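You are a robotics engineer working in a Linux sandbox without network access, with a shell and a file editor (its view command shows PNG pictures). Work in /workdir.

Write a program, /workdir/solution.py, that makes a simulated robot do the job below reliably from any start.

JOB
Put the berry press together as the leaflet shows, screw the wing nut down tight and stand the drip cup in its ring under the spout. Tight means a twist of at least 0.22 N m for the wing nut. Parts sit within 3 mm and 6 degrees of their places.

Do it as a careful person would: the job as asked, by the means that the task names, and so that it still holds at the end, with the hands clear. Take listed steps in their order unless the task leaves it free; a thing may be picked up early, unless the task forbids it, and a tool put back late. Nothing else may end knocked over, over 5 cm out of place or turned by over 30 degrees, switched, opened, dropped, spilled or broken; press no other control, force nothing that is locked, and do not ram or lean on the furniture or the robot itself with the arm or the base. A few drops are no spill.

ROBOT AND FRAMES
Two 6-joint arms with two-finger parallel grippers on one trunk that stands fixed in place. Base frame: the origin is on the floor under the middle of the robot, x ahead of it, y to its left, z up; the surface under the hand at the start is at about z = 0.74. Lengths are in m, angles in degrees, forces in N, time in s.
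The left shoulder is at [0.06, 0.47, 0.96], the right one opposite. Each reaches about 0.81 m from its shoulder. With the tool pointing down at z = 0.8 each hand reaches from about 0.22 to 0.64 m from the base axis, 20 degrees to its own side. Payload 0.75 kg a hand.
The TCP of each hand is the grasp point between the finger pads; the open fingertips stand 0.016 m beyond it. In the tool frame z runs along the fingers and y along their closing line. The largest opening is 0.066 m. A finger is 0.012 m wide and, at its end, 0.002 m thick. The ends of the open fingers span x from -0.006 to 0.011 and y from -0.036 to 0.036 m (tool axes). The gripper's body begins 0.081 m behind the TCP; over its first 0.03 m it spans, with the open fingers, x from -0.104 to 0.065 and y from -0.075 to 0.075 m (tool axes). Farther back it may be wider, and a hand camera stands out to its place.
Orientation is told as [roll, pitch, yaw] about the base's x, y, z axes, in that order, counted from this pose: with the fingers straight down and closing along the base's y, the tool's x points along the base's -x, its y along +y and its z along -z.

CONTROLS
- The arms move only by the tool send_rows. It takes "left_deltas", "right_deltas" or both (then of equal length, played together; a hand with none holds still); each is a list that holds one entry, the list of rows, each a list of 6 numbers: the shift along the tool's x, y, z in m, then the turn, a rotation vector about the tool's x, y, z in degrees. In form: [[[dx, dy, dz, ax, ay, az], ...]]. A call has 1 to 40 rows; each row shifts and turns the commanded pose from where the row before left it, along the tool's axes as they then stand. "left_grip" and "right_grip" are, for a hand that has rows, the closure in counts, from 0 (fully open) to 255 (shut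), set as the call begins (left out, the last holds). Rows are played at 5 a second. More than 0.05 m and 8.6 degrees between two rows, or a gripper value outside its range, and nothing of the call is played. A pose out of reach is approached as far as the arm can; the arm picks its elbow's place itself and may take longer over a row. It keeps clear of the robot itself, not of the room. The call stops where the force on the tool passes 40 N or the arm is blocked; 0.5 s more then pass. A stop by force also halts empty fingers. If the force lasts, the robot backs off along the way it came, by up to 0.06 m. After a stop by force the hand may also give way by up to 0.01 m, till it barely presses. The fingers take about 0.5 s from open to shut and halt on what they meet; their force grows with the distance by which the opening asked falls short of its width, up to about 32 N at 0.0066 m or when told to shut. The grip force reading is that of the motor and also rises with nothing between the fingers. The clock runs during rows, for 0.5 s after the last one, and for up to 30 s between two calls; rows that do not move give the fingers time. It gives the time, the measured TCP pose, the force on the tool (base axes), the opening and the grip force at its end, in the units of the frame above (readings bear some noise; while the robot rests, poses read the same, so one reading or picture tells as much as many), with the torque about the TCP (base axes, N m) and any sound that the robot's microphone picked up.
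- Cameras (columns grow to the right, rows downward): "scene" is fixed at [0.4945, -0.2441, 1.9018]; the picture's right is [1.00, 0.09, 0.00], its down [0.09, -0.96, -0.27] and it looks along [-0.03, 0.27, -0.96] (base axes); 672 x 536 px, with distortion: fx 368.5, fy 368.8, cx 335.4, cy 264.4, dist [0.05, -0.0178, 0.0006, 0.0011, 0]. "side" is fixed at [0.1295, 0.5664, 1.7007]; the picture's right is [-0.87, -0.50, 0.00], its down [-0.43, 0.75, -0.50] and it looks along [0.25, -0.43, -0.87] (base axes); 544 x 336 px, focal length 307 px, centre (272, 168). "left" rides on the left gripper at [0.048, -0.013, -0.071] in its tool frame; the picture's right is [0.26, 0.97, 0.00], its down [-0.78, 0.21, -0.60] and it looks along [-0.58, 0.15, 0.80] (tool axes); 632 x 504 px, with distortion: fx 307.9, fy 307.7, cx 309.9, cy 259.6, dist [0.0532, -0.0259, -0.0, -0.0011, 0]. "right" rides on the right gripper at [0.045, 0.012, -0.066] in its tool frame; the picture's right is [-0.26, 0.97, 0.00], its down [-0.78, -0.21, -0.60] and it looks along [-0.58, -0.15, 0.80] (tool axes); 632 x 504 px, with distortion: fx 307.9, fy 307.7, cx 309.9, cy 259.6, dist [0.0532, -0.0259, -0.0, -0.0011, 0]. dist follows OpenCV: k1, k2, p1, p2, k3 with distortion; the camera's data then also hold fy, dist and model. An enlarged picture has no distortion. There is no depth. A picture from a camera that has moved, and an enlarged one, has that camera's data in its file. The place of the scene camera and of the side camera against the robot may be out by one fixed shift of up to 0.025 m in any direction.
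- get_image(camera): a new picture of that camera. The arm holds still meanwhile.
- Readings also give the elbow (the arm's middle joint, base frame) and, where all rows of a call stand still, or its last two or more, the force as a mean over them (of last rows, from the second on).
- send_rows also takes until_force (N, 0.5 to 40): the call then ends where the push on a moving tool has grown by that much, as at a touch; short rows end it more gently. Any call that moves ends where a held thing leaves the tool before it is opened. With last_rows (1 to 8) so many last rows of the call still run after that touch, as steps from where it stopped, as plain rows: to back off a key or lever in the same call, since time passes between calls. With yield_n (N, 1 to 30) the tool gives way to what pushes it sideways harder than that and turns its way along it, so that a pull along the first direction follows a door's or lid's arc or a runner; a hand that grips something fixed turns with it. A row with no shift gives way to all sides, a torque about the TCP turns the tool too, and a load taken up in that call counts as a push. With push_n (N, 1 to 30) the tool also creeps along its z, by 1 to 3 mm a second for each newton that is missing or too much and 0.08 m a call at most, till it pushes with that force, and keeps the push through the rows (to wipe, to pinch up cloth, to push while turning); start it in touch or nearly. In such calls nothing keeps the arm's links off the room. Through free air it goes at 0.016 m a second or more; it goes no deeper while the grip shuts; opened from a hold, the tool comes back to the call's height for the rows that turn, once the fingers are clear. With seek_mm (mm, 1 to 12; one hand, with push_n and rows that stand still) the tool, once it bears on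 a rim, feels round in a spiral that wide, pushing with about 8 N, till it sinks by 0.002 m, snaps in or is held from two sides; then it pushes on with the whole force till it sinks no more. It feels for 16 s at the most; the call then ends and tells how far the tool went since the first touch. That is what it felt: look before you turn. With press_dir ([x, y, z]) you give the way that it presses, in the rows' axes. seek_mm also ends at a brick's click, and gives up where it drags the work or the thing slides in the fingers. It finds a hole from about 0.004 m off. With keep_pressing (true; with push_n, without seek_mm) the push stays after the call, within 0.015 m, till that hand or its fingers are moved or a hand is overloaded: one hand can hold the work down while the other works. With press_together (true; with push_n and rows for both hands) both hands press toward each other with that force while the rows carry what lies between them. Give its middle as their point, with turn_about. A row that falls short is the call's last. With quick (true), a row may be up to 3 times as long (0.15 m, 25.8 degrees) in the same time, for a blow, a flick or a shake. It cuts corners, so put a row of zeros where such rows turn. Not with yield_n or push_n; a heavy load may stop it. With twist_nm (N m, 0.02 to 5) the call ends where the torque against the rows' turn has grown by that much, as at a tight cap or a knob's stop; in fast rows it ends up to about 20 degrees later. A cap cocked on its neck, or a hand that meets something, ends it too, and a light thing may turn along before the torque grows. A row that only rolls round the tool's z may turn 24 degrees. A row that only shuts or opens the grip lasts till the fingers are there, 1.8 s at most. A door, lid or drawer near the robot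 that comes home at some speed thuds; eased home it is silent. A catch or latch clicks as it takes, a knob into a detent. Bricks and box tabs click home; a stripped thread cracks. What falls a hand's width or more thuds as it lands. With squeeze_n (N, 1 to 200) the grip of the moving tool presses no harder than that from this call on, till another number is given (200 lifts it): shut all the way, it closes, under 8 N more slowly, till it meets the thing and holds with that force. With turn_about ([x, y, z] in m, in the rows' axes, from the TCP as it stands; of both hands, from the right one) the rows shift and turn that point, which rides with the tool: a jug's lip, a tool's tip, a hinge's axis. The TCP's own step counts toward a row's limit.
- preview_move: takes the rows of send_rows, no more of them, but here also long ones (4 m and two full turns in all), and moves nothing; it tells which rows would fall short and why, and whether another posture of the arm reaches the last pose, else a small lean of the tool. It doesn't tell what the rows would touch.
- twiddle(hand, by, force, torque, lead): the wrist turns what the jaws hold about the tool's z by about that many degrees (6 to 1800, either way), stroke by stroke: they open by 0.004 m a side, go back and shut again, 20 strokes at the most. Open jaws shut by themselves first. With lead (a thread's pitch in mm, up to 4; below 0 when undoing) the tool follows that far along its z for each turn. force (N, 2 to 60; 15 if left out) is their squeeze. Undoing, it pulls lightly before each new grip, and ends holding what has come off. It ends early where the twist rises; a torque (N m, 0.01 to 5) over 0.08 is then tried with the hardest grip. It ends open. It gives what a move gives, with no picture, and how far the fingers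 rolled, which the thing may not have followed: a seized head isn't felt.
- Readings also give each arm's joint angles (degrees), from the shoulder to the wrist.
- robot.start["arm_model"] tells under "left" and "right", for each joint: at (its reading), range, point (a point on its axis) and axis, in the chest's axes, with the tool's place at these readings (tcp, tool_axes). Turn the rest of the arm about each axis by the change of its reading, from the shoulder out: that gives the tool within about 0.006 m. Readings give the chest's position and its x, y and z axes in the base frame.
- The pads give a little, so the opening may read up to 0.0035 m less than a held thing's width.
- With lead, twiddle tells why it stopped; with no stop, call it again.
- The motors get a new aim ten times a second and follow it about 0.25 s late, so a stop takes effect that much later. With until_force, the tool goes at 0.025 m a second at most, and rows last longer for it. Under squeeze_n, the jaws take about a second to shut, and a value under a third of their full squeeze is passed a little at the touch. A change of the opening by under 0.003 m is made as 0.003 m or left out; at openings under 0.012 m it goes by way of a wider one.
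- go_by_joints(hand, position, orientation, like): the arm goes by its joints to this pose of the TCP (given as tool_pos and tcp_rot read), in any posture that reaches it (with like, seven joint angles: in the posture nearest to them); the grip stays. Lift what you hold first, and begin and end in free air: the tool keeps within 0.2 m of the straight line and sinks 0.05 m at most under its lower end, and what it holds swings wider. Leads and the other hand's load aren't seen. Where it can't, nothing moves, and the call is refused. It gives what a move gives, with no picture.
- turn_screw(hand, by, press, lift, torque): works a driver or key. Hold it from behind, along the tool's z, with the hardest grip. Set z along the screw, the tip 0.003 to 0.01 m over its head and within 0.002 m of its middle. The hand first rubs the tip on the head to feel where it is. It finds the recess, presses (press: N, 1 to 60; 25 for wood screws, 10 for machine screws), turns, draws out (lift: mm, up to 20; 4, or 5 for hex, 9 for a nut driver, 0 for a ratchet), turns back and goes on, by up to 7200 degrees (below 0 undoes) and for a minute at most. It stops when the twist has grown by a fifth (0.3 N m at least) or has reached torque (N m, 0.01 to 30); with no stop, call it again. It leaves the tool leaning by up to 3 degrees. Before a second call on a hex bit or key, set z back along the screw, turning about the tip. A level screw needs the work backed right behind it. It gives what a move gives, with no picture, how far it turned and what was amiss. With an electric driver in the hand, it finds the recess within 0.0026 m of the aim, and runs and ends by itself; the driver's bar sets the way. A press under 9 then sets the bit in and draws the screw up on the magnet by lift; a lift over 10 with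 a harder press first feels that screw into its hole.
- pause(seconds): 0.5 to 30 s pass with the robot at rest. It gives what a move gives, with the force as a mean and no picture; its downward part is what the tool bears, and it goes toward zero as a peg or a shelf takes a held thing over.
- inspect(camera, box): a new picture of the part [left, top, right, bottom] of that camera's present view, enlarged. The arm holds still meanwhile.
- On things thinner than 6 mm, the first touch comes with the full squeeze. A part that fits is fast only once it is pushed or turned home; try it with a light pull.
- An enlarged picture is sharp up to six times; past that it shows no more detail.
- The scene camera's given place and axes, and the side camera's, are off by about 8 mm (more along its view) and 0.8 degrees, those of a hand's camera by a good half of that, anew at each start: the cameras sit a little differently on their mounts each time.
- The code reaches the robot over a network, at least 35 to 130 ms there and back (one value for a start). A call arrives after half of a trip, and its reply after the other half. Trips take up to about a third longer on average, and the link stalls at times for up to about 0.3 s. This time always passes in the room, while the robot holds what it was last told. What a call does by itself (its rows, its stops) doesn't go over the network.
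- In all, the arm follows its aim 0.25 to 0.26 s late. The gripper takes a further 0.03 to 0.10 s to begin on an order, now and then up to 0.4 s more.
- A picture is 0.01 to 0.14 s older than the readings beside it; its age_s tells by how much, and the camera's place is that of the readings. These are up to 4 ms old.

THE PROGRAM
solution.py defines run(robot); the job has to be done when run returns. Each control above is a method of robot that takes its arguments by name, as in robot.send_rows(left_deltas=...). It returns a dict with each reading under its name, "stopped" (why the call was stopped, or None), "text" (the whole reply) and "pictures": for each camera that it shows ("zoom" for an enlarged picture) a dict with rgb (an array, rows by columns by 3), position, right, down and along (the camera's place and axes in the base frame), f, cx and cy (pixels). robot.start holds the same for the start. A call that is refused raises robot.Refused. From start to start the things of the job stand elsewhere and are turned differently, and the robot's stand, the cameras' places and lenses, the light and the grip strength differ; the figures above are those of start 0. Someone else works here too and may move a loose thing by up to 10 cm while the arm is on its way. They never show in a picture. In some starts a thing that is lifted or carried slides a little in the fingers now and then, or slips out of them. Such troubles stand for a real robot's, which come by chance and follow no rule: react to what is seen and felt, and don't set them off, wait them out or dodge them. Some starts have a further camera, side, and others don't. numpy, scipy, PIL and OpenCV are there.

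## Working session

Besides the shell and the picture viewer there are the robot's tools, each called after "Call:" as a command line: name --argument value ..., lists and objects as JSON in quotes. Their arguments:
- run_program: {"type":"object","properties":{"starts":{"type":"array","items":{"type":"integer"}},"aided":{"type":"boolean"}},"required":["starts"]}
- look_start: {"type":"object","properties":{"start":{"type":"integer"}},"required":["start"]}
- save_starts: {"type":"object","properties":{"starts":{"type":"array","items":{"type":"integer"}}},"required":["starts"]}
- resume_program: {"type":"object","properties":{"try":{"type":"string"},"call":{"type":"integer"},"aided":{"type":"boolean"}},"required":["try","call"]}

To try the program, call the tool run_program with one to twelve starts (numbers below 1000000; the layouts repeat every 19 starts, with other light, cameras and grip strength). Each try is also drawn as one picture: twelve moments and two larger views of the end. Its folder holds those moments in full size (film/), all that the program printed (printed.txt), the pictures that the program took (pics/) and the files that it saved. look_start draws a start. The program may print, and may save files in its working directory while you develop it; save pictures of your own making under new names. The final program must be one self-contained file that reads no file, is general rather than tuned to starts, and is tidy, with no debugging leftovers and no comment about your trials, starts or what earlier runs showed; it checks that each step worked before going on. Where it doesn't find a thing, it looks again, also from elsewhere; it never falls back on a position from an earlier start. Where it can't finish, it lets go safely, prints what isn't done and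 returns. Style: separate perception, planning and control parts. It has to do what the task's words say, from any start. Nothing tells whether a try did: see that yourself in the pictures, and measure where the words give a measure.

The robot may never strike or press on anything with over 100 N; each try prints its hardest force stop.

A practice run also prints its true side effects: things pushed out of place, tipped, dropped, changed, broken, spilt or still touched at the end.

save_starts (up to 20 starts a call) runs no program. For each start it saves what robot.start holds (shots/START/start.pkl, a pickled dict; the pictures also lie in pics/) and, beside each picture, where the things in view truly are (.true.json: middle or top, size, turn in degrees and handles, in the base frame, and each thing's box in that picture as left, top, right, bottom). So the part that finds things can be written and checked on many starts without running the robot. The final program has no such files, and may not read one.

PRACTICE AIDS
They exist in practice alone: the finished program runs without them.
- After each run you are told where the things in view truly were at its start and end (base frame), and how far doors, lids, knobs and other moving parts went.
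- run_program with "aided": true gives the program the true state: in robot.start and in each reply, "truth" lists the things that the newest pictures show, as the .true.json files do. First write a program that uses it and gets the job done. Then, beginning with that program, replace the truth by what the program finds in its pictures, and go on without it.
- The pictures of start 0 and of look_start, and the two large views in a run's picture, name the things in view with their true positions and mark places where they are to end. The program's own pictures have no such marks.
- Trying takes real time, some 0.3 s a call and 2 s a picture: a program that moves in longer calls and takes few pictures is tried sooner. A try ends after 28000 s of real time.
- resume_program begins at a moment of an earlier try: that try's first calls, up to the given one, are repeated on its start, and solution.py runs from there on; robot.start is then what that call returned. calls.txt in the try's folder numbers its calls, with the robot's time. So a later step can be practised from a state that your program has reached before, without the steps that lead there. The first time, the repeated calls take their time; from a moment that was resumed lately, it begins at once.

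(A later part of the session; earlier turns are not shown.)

View /tmp/v.jpg

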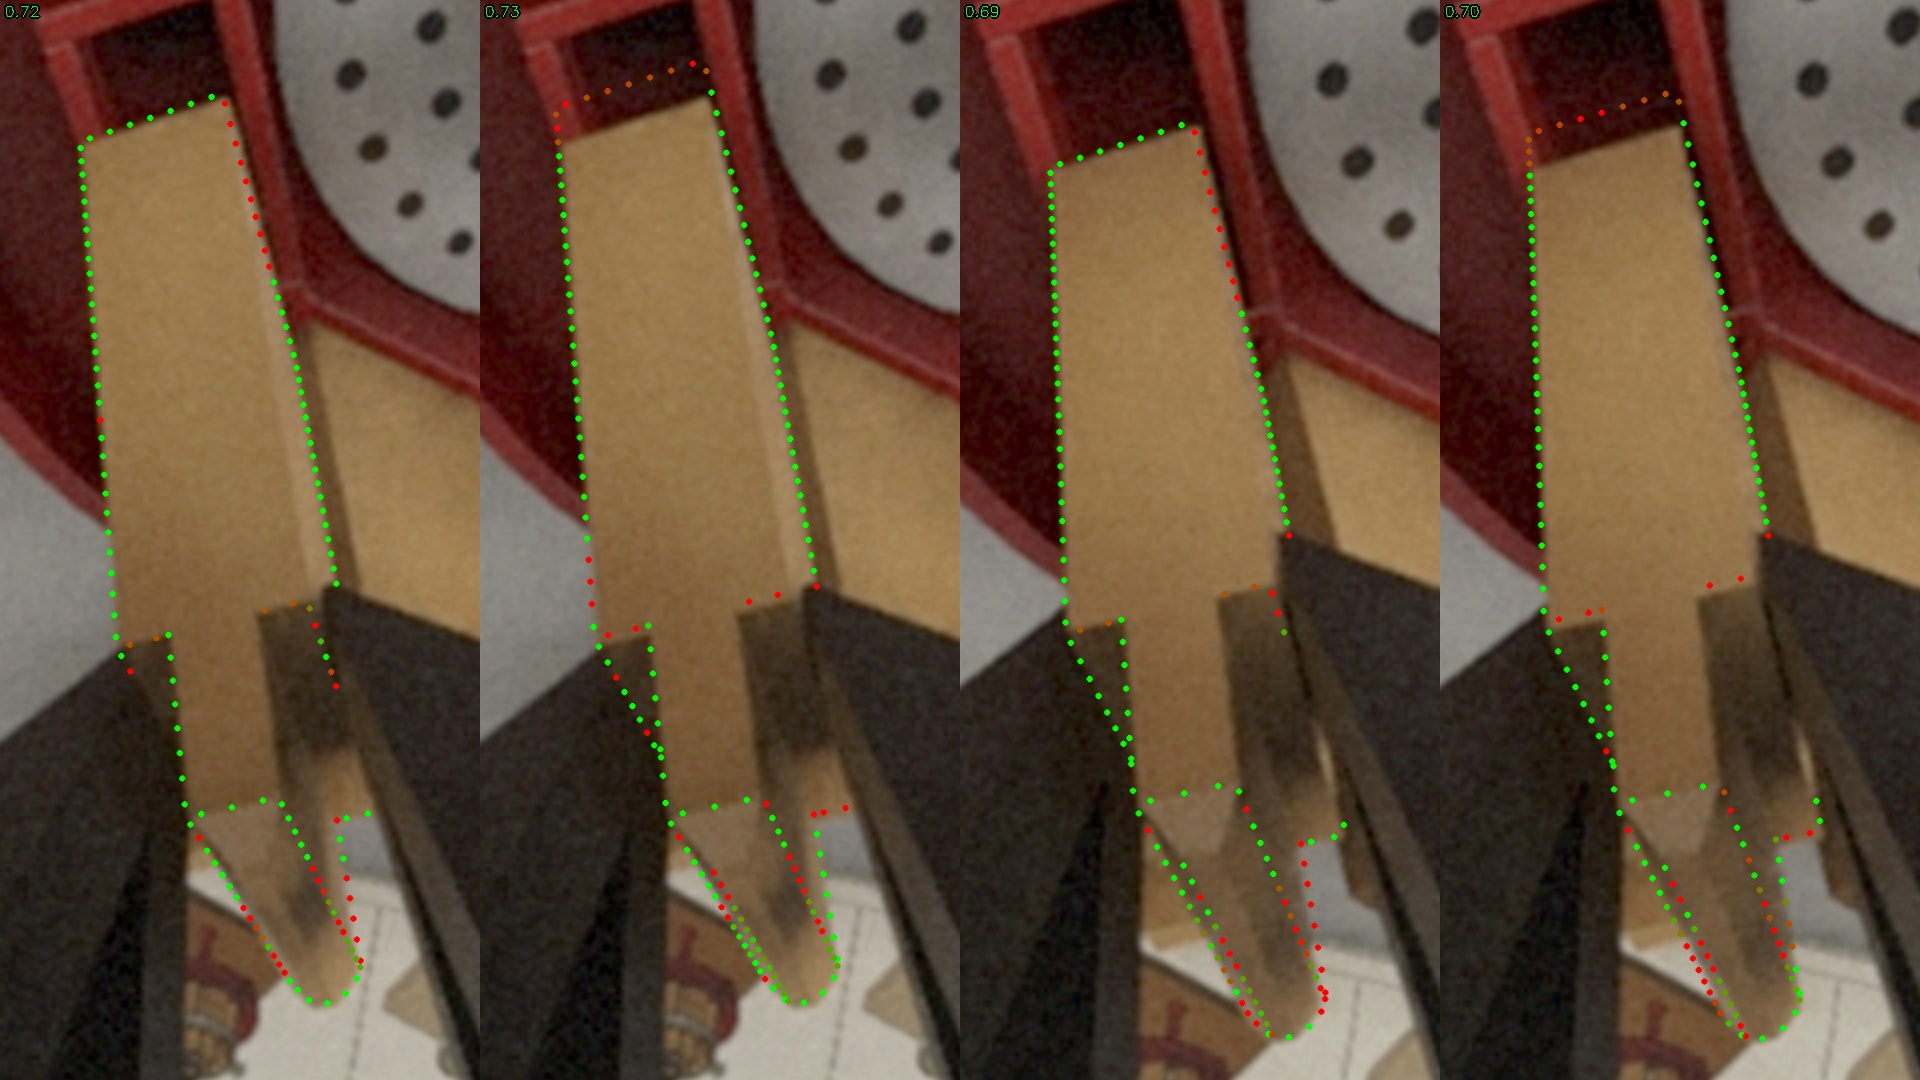

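```bash
cd /workdir && ls && wc -l src/*.py dev/*.py && cat src/00_head.py src/10_geometry.py src/15_kinematics.py src/20_models.py
```

```text
dev
pics
runs
shots
solution.py
src
start0
    34 src/00_head.py
   263 src/10_geometry.py
    68 src/15_kinematics.py
   133 src/20_models.py
   344 src/30_vision.py
    28 src/32_mosaic.py
    46 src/35_calibration.py
    74 src/36_world.py
   119 src/37_detect.py
   144 src/38_eyes.py
    38 src/40_goals.py
   310 src/42_planner.py
   148 src/50_arm.py
   107 src/60_job.py
    40 dev/armfit.py
    16 dev/armfit0.py
    57 dev/armfit2.py
    28 dev/basefit.py
     8 dev/build.py
    29 dev/bundle.py
    10 dev/colors.py
  1936 dev/core.py
    52 dev/dbg.py
    29 dev/det.py
    38 dev/dimfit.py
    33 dev/e_cal.py
    45 dev/e_ins.py
    14 dev/e_mosaic.py
    32 dev/e_parts.py
    20 dev/e_step.py
    23 dev/e_zoom.py
     6 dev/ed.py
    43 dev/exp.py
    18 dev/ff.py
    31 dev/fingerfit.py
    17 dev/grid.py
    12 dev/hv.py
    21 dev/kin.py
    25 dev/lag.py
    14 dev/lag2.py
    55 dev/lib0.py
    10 dev/m.py
    14 dev/mont.py
     9 dev/mos.py
    41 dev/partfit.py
    26 dev/pc.py
    22 dev/plan.py
    23 dev/reach.py
    15 dev/rect.py
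    17 dev/sfit.py
    23 dev/stavefit.py
    12 dev/t.py
     7 dev/t2.py
    10 dev/tt.py
    20 dev/viz.py
     6 dev/worlds.py
  4763 total
"""Assembles the berry press with two arms.

The program has four parts: geometry and part models, perception (model fitting in the
pictures), planning (grasps, reach, clearance, regrasps) and control (arm motion and the
steps of the leaflet). Lengths are in metres, angles in radians unless a name says degrees.
"""
import copy
import functools
import itertools
import math

import cv2
import numpy as np
from numpy.lib.stride_tricks import sliding_window_view
from scipy.linalg import block_diag
from scipy.optimize import linprog
from scipy.spatial import ConvexHull
from scipy.spatial.transform import Rotation

cv2.setNumThreads(1)

MM = 0.001
DEG = math.pi / 180
X, Y, Z = np.eye(3)
TABLE_Z = 0.74
HANDS = ("left", "right")


class Trouble(Exception):
    """A step did not work out; the caller looks again and retries or gives up."""


class Lost(Trouble):
    """A part is not where it was thought to be."""
# ======================================================================================
# Geometry
# ======================================================================================

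def unit(v):
    v = np.asarray(v, float)
    return v / (np.linalg.norm(v, axis=-1, keepdims=True) + 1e-12)


def turn(vector):
    """Rotation matrix of a rotation vector."""
    return cv2.Rodrigues(np.asarray(vector, float))[0]


def turn_vector(R):
    return Rotation.from_matrix(R).as_rotvec()


def turn_between(a, b):
    """The least rotation that takes direction a to direction b."""
    a, b = unit(a), unit(b)
    axis = np.cross(a, b)
    if np.linalg.norm(axis) < 1e-9:
        axis = np.cross(a, X if abs(a[0]) < 0.9 else Y)
    return turn(unit(axis) * angle_between(a, b))


def angle_between(a, b):
    return math.acos(np.clip(unit(a) @ unit(b), -1, 1))


def wrap(angle, period=2 * math.pi):
    return (angle + period / 2) % period - period / 2


def frame(position=(0, 0, 0), R=None):
    T = np.eye(4)
    T[:3, 3] = position
    if R is not None:
        T[:3, :3] = R
    return T


def upright(position, yaw=0.0):
    return frame(position, turn(Z * yaw))


def heading(T):
    return math.atan2(T[1, 0], T[0, 0])


def inverse(T):
    return frame(-T[:3, :3].T @ T[:3, 3], T[:3, :3].T)


def apply(T, points):
    return np.asarray(points) @ T[:3, :3].T + T[:3, 3]


def shifted(T, vector):
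    return frame(T[:3, 3] + vector, T[:3, :3])


def moved(T, step):
    """T shifted by step[:3] and turned about its own origin by step[3:] (outer axes)."""
    return frame(T[:3, 3] + step[:3], turn(step[3:]) @ T[:3, :3])


def step_between(A, B):
    """The step that moves A onto B."""
    return np.r_[B[:3, 3] - A[:3, 3], turn_vector(B[:3, :3] @ A[:3, :3].T)]


def turned_about(T, point, vector):
    R = turn(vector)
    return frame(point + R @ (T[:3, 3] - point), R @ T[:3, :3])


def spread(shift, tilt, axes=None):
    """Covariance of a step with these standard deviations along and about the given axes."""
    sigma = np.r_[np.broadcast_to(shift, 3), np.broadcast_to(tilt, 3)]
    A = np.kron(np.eye(2), np.eye(3) if axes is None else axes)
    return A @ np.diag(sigma ** 2) @ A.T


def lever(offset):
    """Matrix that takes a body's step about one point to its step about a point offset from it."""
    A = np.eye(6)
    A[:3, 3:] = np.cross(np.eye(3), offset).T
    return A


def spread_about(T, point, cov):
    """Covariance of a step of T, given that of a step of the same body about another point."""
    A = lever(T[:3, 3] - point)
    return A @ cov @ A.T


def between(A, B, stride=5 * MM):
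    """Poses on the straight way from A to B, without A."""
    step = step_between(A, B)
    count = max(1, math.ceil(np.linalg.norm(step[:3]) / stride), math.ceil(np.linalg.norm(step[3:]) * 0.12 / stride))
    return [moved(A, step * (k + 1) / count) for k in range(count)]


class Block:
    """A convex solid, given by its corners."""

    def __init__(self, corners):
        self.corners = np.asarray(corners, float)
        planes = ConvexHull(self.corners).equations
        planes = planes[np.unique(planes.round(5) + 0.0, axis=0, return_index=True)[1]]
        self.normals, self.offsets = planes[:, :3], planes[:, 3]
        self.middle = (self.corners.min(0) + self.corners.max(0)) / 2
        self.radius = np.linalg.norm(self.corners - self.middle, axis=1).max()

    def distance(self, points):
        return (points @ self.normals.T + self.offsets).max(-1)

    def blocks_view(self, points, eye):
        """Which of the segments from the points to the eye pass through the solid."""
        start = points @ self.normals.T + self.offsets
        rate = self.normals @ eye + self.offsets - start
        t = -start / np.where(np.abs(rate) < 1e-12, 1e-12, rate)
        enter = np.where(rate < 0, t, 0).max(1)
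        leave = np.where(rate >= 0, t, 1).min(1)
        return np.maximum(enter, 0) < np.minimum(leave, 1)

    def edges(self, spacing):
        """Rows of point, tangent and the normals of the two faces that meet there."""
        on = np.abs(self.corners @ self.normals.T + self.offsets) < 1e-6
        rows = []
        for i, j in itertools.combinations(range(len(self.normals)), 2):
            ends = self.corners[on[:, i] & on[:, j]]
            if len(ends) < 2:
                continue
            along = unit(np.cross(self.normals[i], self.normals[j]))
            a, b = ends[np.argmin(ends @ along)], ends[np.argmax(ends @ along)]
            count = int(np.linalg.norm(b - a) / spacing + 0.41)
            rows += [np.r_[a + (b - a) * (k + 0.5) / count, along, self.normals[i], self.normals[j]]
                     for k in range(count)]
        return np.reshape(rows, (-1, 12))

    def outline(self, eye, spacing):
        return np.zeros((0, 12))


class Tube:
    """An upright cylinder, hollow if inner > 0."""

    def __init__(self, inner, outer, low, high, x=0.0, y=0.0):
        self.inner, self.outer, self.low, self.high = inner, outer, low, high
        self.middle = np.array([x, y, (low + high) / 2])
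        self.radius = math.hypot(outer, (high - low) / 2)
        angles = np.arange(16) * math.pi / 8
        self.corners = np.array([[x + outer * math.cos(a), y + outer * math.sin(a), z]
                                 for z in (low, high) for a in angles])

    def distance(self, points):
        r = np.hypot(points[..., 0] - self.middle[0], points[..., 1] - self.middle[1])
        side = np.maximum(r - self.outer, self.inner - r) if self.inner else r - self.outer
        end = np.abs(points[..., 2] - self.middle[2]) - (self.high - self.low) / 2
        return np.where((side > 0) & (end > 0), np.hypot(side, end), np.maximum(side, end))

    def blocks_view(self, points, eye):
        ray = eye - points
        rise = np.where(np.abs(ray[:, 2]) < 1e-12, 1e-12, ray[:, 2])
        t0, t1 = (self.low - points[:, 2]) / rise, (self.high - points[:, 2]) / rise
        enter, leave = np.maximum(np.minimum(t0, t1), 0), np.minimum(np.maximum(t0, t1), 1)
        start, flat = points[:, :2] - self.middle[:2], ray[:, :2]
        nearest = np.clip(-(start * flat).sum(1) / ((flat ** 2).sum(1) + 1e-18), enter, leave)
        r_enter, r_leave, r_least = (np.linalg.norm(start + flat * t[:, None], axis=1)
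                                     for t in (enter, leave, nearest))
        return (enter < leave) & (r_least < self.outer) & (np.maximum(r_enter, r_leave) > self.inner)

    def edges(self, spacing):
        rows = []
        for radius, outward in ((self.outer, 1), (self.inner, -1)):
            count = int(2 * math.pi * radius / spacing + 0.41)
            angles = (np.arange(count) + 0.5) * 2 * math.pi / max(count, 1)
            radial = np.c_[np.cos(angles), np.sin(angles), np.zeros(count)]
            for z, up in ((self.high, 1), (self.low, -1)):
                rows.append(np.c_[radial * radius + [*self.middle[:2], z], np.cross(Z, radial),
                                  np.tile(Z * up, (count, 1)), radial * outward])
        return np.vstack(rows)

    def outline(self, eye, spacing):
        """The two straight lines along which the wall turns away from the eye."""
        to_eye = eye[:2] - self.middle[:2]
        count = int((self.high - self.low) / spacing + 0.41)
        if np.linalg.norm(to_eye) < 1.05 * self.outer or not count:
            return np.zeros((0, 12))
        rows = []
        for side in (-1, 1):
            a = math.atan2(to_eye[1], to_eye[0]) + side * math.acos(self.outer / np.linalg.norm(to_eye))
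            radial, front, back = ([math.cos(b), math.sin(b), 0] for b in (a, a - side * 0.6, a + side * 0.6))
            line = np.tile(np.r_[self.middle + np.multiply(radial, self.outer), Z, front, back], (count, 1))
            line[:, 2] = self.low + (np.arange(count) + 0.5) / count * (self.high - self.low)
            rows.append(line)
        return np.vstack(rows)


def box(xs, ys, zs, yaw=0.0):
    """A block between the given bounds (in mm), turned about z."""
    return Block(np.array(list(itertools.product(xs, ys, zs))) * MM @ turn(Z * yaw).T)


def tube(inner, outer, low, high, x=0.0, y=0.0):
    """A tube with its sizes in mm."""
    return Tube(inner * MM, outer * MM, low * MM, high * MM, x * MM, y * MM)


class Shape:
    """A rigid body made of coloured blocks and tubes, with sample points along its edges.

    groups maps a colour class to its solids; those under None only hide things.
    keep, a function of points in mm, picks the edge points that are worth fitting.
    """

    def __init__(self, groups, spacing=3 * MM, keep=None):
        self.groups, self.spacing, self.keep = groups, spacing, keep
        self.colours = [name for name in groups if name]
        self.solids = [solid for group in groups.values() for solid in group]
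        self.corners = np.vstack([solid.corners for solid in self.solids])
        self.middle = (self.corners.min(0) + self.corners.max(0)) / 2
        self.radius = np.linalg.norm(self.corners - self.middle, axis=1).max()
        self.fixed_edges = self._exposed(lambda solid: solid.edges(spacing))

    def _exposed(self, sample):
        """Sampled edge points that no other solid covers, each with its colour's index."""
        found = [(sample(solid), k) for k, name in enumerate(self.colours) for solid in self.groups[name]]
        rows = np.vstack([np.zeros((0, 13))] + [np.c_[part, np.full(len(part), k)] for part, k in found])
        if self.keep is not None:
            rows = rows[self.keep(rows[:, :3] / MM)]
        if not len(rows):
            return rows
        faces = rows[:, 6:9], rows[:, 9:12]
        probes = [rows[:, :3] + 0.4 * MM * a - 0.1 * MM * unit(b - a * (a * b).sum(1)[:, None])
                  for a, b in (faces, faces[::-1])]
        return rows[self.distance(np.array(probes)).min(0) > 0]

    def distance(self, points):
        return np.min([solid.distance(points) for solid in self.solids], axis=0)

    def edges(self, eye):
        return np.vstack([self.fixed_edges, self._exposed(lambda solid: solid.outline(eye, self.spacing))])

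    def blocks_view(self, points, eye):
        hidden = np.zeros(len(points), bool)
        ray = eye - points
        length = (ray ** 2).sum(1)
        for solid in (self.solids if passes_near(points, ray, length, self).any() else ()):
            near = ~hidden & passes_near(points, ray, length, solid)
            if near.any():
                hidden[near] = solid.blocks_view(points[near], eye)
        return hidden


def passes_near(points, ray, length, body):
    """Which segments cross the sphere round a solid or shape."""
    offset = body.middle - points
    t = np.clip((offset * ray).sum(1) / length, 0, 1)
    return ((offset - ray * t[:, None]) ** 2).sum(1) < body.radius ** 2
TOOL_DOWN = np.diag([-1.0, 1.0, -1.0])
JOINT_READINGS = [0, 1, 3, 4, 5, 6]


def tool_frame(position, degrees):
    return frame(position, Rotation.from_euler("xyz", degrees, degrees=True).as_matrix() @ TOOL_DOWN)


class Kinematics:
    """Closed-form kinematics of one arm, measured from the robot's arm model.

    All joint angles are counted so that both arms have the same formulas.
    """

    def __init__(self, model, chest):
        points, axes = np.array(model["point"]), np.array(model["axis"])
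        side = np.sign(axes[0, 2])
        self.signs = np.array([side, 1, 1, side, 1, side])
        self.shoulder = points[1] + np.round(chest, 3)
        upper, lower = points[3] - points[1], points[5] - points[3]
        self.upper, self.lower = np.linalg.norm(upper), np.linalg.norm(lower)
        self.hand = np.linalg.norm(np.array(model["tcp"]) - points[5])
        self.bend = self.joints(model["at"])[2] - angle_between(upper, lower)
        limits = np.sort(np.array(model["range"])[JOINT_READINGS] * self.signs[:, None], axis=1) * DEG
        self.low, self.high = limits[:, 0].copy(), limits[:, 1].copy()
        self.low[2], self.low[4] = self.bend + 8 * DEG, 8 * DEG

    def joints(self, reading):
        return np.array(reading, float)[JOINT_READINGS] * self.signs * DEG

    def chain(self, q):
        """Tool pose, with a point on each joint's axis and the axes."""
        R = turn(Z * q[0])
        elbow = self.shoulder + R @ [math.sin(q[1] + self.bend), 0, math.cos(q[1] + self.bend)] * self.upper
        forearm = R @ turn(Y * (q[1] + q[2]))
        wrist = elbow + forearm[:, 2] * self.lower
        rolled = forearm @ turn(Z * q[3])
        tool = rolled @ turn(Y * q[4]) @ turn(Z * q[5])
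        points = np.array([self.shoulder, self.shoulder, elbow, wrist, wrist, wrist])
        axes = np.array([Z, R[:, 1], R[:, 1], forearm[:, 2], rolled[:, 1], tool[:, 2]])
        return frame(wrist + tool[:, 2] * self.hand, tool), points, axes

    def forward(self, q):
        return self.chain(q)[0]

    def jacobian(self, q):
        T, points, axes = self.chain(q)
        return np.c_[np.cross(axes, T[:3, 3] - points), axes].T

    def solve(self, T):
        """Joint angles (elbow up) for one pose or a stack; nan where the wrist is out of reach."""
        offset = T[..., :3, 3] - T[..., :3, 2] * self.hand - self.shoulder
        swing = np.arctan2(offset[..., 1], offset[..., 0])
        out, span = np.hypot(offset[..., 0], offset[..., 1]), np.linalg.norm(offset, axis=-1)
        cosine = (span ** 2 - self.upper ** 2 - self.lower ** 2) / (2 * self.upper * self.lower)
        fold = np.arccos(np.where(np.abs(cosine) <= 1, cosine, np.nan))
        lean = np.arctan2(out, offset[..., 2]) - np.arctan2(self.lower * np.sin(fold),
                                                             self.upper + self.lower * np.cos(fold))
        cs, ss, cp, sp = np.cos(swing), np.sin(swing), np.cos(lean + fold), np.sin(lean + fold)
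        forearm = np.stack([np.stack([cs * cp, ss * cp, -sp], -1), np.stack([-ss, cs, 0 * cs], -1),
                            np.stack([cs * sp, ss * sp, cp], -1)], -2)
        W = forearm @ T[..., :3, :3]
        return np.stack([swing, lean - self.bend, fold + self.bend, np.arctan2(W[..., 1, 2], W[..., 0, 2]),
                         np.arccos(np.clip(W[..., 2, 2], -1, 1)), np.arctan2(W[..., 2, 1], -W[..., 2, 0])], -1)

    def margin(self, q):
        """Least distance of any joint from its limit; -1 for a pose out of reach."""
        return np.nan_to_num(np.minimum(q - self.low, self.high - q).min(-1), nan=-1.0)
# ======================================================================================
# Models of the press, its parts and the gripper (sizes in mm, as the cameras see them)
# ======================================================================================

# The press frame lies on the table under the spindle, with x toward the spout.
POCKET_RADIUS, POCKET_TOP, DISH_FLOOR = 54.5 * MM, 90 * MM, 76 * MM
SPINDLE_TOP, RING_X, BOARD_TOP = 205 * MM, 132 * MM, 19 * MM
SHOULDER = 60 * MM  # the height on a stave at which the hoop rests


def press_shape():
    red = [tube(84.9, 88.8, 79, 93.6), tube(0, 86, 72, 76),
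           box((87, 110.3), (11, 14), (72.5, 87.2)), box((87, 110.3), (-14, -11), (72.5, 87.2))]
    for k in range(8):
        red += [box(xs, ys, (76, 90), k * math.pi / 4)
                for xs, ys in (((43.9, 47.8), (-19.5, 19.5)), ((61.2, 65.1), (-19.5, 19.5)),
                               ((47.8, 61.2), (15.6, 19.5)), ((47.8, 61.2), (-19.5, -15.6)))]
    steel = [tube(0, 8.4, 120, 205), tube(27, 32, 19, 23.8, 132)]

    def keep(p):
        at_spout = (p[:, 0] > 80) & (p[:, 0] < 89) & (np.abs(p[:, 1]) < 16)
        return ~at_spout & (np.abs(p[:, 2] - 120) > 1) & (np.abs(p[:, 2] - 72) > 0.2)

    return Shape({"red": red, "steel": steel, "wood": [box((-95.3, 178), (-103.4, 103.4), (0, 19))],
                  None: [tube(0, 8.4, 76, 121)]}, 4 * MM, keep)


PRESS = press_shape()
PRESS_BULK = Shape({None: [box((-95, 178), (-103, 103), (0, 19)), tube(0, 66, 19, 70), tube(0, 89, 68, 76),
                           tube(84, 89, 70, 94), tube(44, 68, 70, 90), box((85, 111), (-14, 14), (70, 88)),
                           tube(0, 8, 70, 205), tube(27, 32, 19, 24, 132)]})


RACK = Shape({"tray": [box((-127, 127), (-160, 160), (0, 8))]
              + [box((-75, 75), (y - 4, y + 4), (8, 18)) for y in (43.5, 113)]
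              + [box((x - 20.5, x + 20.5), (y - 11.8, y + 11.8), (8, 20))
                 for x in (-93, -31, 31, 93) for y in (-55.5, -125.3)]}, 6 * MM)
TRAY = Shape({"tray": [box((-124, 124), (-160, 160), (0, 8))], None: [tube(0, 13, 8, 16, 87, 5)]}, 6 * MM)
LEAFLET = Shape({"paper": [Block(np.array([(x, y + back, z) for x in (-210, 210) for y, z in ((0, 1), (150, 261))
                                           for back in (0, 4)]) * MM)],
                 None: [box((-210, 210), (4, 190), (0, 3))]}, 8 * MM, lambda p: p[:, 2] < 130)


def stave_shape():
    tongue = [(x * a, y * b, z) for a, b, z in ((3.1, 16, 59), (3.1, 16, 75), (1.1, 14, 78))
              for x in (-1, 1) for y in (-1, 1)]
    return Shape({"wood": [box((-7, 7), (-16, 16), (0, 60)), Block(np.array(tongue) * MM)]}, 2 * MM)


def barred(colour, ring, xs, half_width, zs):
    """A ring with two opposite bars along x."""
    bars = [box(np.multiply(xs, side), (-half_width, half_width), zs) for side in (-1, 1)]
    return Shape({colour: [ring] + bars}, 2.5 * MM)


class Kind:
    """A sort of part. Its frame lies in the middle of its foot, with z up as it is built in.

    pinches lists where the finger pads may take it: (point in mm, closing direction in
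    degrees or None for any, width in mm, extra cost). fold is its symmetry about z, 0 if round.
    """

    def __init__(self, name, count, fold, shape, pinches, leans=()):
        self.name, self.count, self.fold, self.shape, self.pinches = name, count, fold, shape, pinches
        self.turns = np.array([upright((0, 0, 0), yaw * DEG) for yaw in range(0, 360, 180 if fold else 15)])
        self.postures = [[turn(Z * yaw * DEG) for yaw in (range(0, 180, 12) if fold else [0])]]
        self.postures += [[turn(Z * yaw * DEG) @ turn(lean * DEG) for yaw in range(0, 360, 12)] for lean in leans]
        self.height = shape.corners[:, 2].max()
        self.radius = np.hypot(*shape.corners[:, :2].T).max()
        self.colour = shape.colours[0]
        self.points = np.vstack([shape.corners] + [solid.edges(9 * MM)[:, :3] for solid in shape.solids])


SIEVE = Kind("sieve disc", 1, 0, Shape({"steel": [tube(0, 42, 2.9, 3), tube(7.6, 13, 2.95, 22)]}, 2.5 * MM),
             [((0, 0, 15), None, 26, 0)])
STAVE = Kind("stave", 8, 2, stave_shape(),
             [((0, 0, 52), 0, 14, 0), ((0, 0, 36), 0, 14, 0.3), ((0, 0, 72), 0, 6, 0.6),
              ((0, 0, 50), 90, 32, 1.0), ((0, 0, 32), 90, 32, 1.3)],
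             leans=(90 * Y, 70 * Y, 50 * Y, 90 * X, 68 * X))
HOOP = Kind("hoop", 1, 2, barred("steel", tube(60.3, 64.5, 0, 13.5), (63, 87.3), 6, (1, 12.5)),
            [((77, 0, 8), 90, 12, 0), ((-77, 0, 8), 90, 12, 0)])
LUGS = Shape({"steel": HOOP.shape.solids[1:]}, 2.5 * MM, lambda p: np.abs(p[:, 0]) > 66)
PLATE = Kind("press plate", 1, 0, Shape({"wood": [tube(0, 44, 0, 14), tube(8, 17, 13, 60)]}, 2.5 * MM),
             [((0, 0, 50), None, 34, 0)])
SPACER = Kind("spacer block", 2, 0, Shape({"brown": [tube(8.3, 25, 0, 10.5)]}, 2 * MM), [((0, 0, 8.5), None, 50, 0)])
WASHER = Kind("thrust washer", 1, 0, Shape({"brass": [tube(8.3, 18, 0, 8)]}, 2 * MM), [((0, 0, 7), None, 36, 0)])
NUT = Kind("wing nut", 1, 2, barred("black", tube(8, 16, 0, 24), (14, 46), 5.2, (8.2, 22.4)),
           [((0, 0, 15), 90, 32, 0)])
CUP = Kind("drip cup", 1, 0, Shape({"pale": [tube(23.4, 27, 0, 33.5), tube(0, 24, 0, 3)]}, 2.5 * MM),
           [((0, 0, 24), None, 54, 0)])
KINDS = (SIEVE, STAVE, HOOP, PLATE, SPACER, WASHER, NUT, CUP)

# The gripper, in the tool frame. PAD is the middle of the patch that holds a part.
PAD = np.array([3.5, 0, 9]) * MM
FULL_OPENING = 66 * MM


def finger_blocks(opening, side):
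    """The wedge at the end of a finger and the thick part behind it."""
    def block(*levels):
        return Block(np.array([(x, side * (opening / MM / 2 + y), z) for xs, ys, z in levels
                               for x in xs for y in ys]) * MM)
    knee = ((-19.9, 18.9), (5.1, 24.5), -36)
    return block(((-1.2, 8.5), (0, 1.7), 16), knee), block(knee, ((-27, 29), (6, 26.5), -44), ((-27, 29), (7, 26.5), -74))


@functools.lru_cache(maxsize=64)
def fingers(opening_mm):
    """Both fingers at an opening, for finding them in a picture and for what they hide."""
    wedges, stems = zip(*(finger_blocks(opening_mm * MM, side) for side in (-1, 1)))
    return Shape({"black": list(wedges), None: list(stems)}, 1.5 * MM, lambda p: p[:, 2] > -22)


@functools.lru_cache(maxsize=256)
def hand_balls(opening_mm):
    """Balls that stand for the whole hand in clearance checks: middles and radii."""
    def lattice(xs, ys, zs, radius):
        return [(*point, radius) for point in itertools.product(xs, ys, zs)]

    balls = []
    for z in (16, 12, 7, 1, -6, -14, -23, -33, -44, -56, -68):
        x0, x1, y0, y1 = (np.interp(-z, (-16, 36, 46, 74), values) for values in
                          ((-1.2, -19.9, -27, -27), (8.5, 18.9, 28, 28), (0, 5.1, 6, 7), (1.7, 24.5, 26, 26)))
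        radius = (16 - z) * 0.05
        ys = np.linspace(y0 + radius / 2, y1 - radius / 2, 2 if z > -10 else 3) + opening_mm / 2
        balls += lattice(np.linspace(x0 + radius / 2, x1 - radius / 2, 3 if z > -10 else 5), [*ys, *-ys], [z], radius)
    balls += lattice((-11, 11), np.linspace(-66, 66, 10), (-88,), 18)
    balls += lattice((-22, 22), (-12, 12), (-100, -122), 20)
    balls += lattice((34, 53), (-12, 12), (-82,), 17)
    balls += lattice((-58, -78, -98), (-12, 12), (-122,), 26)
    balls += lattice((0,), (0,), (-150, -175, -200), 42)
    balls = np.array(balls) * MM
    return balls[:, :3], balls[:, 3]
```

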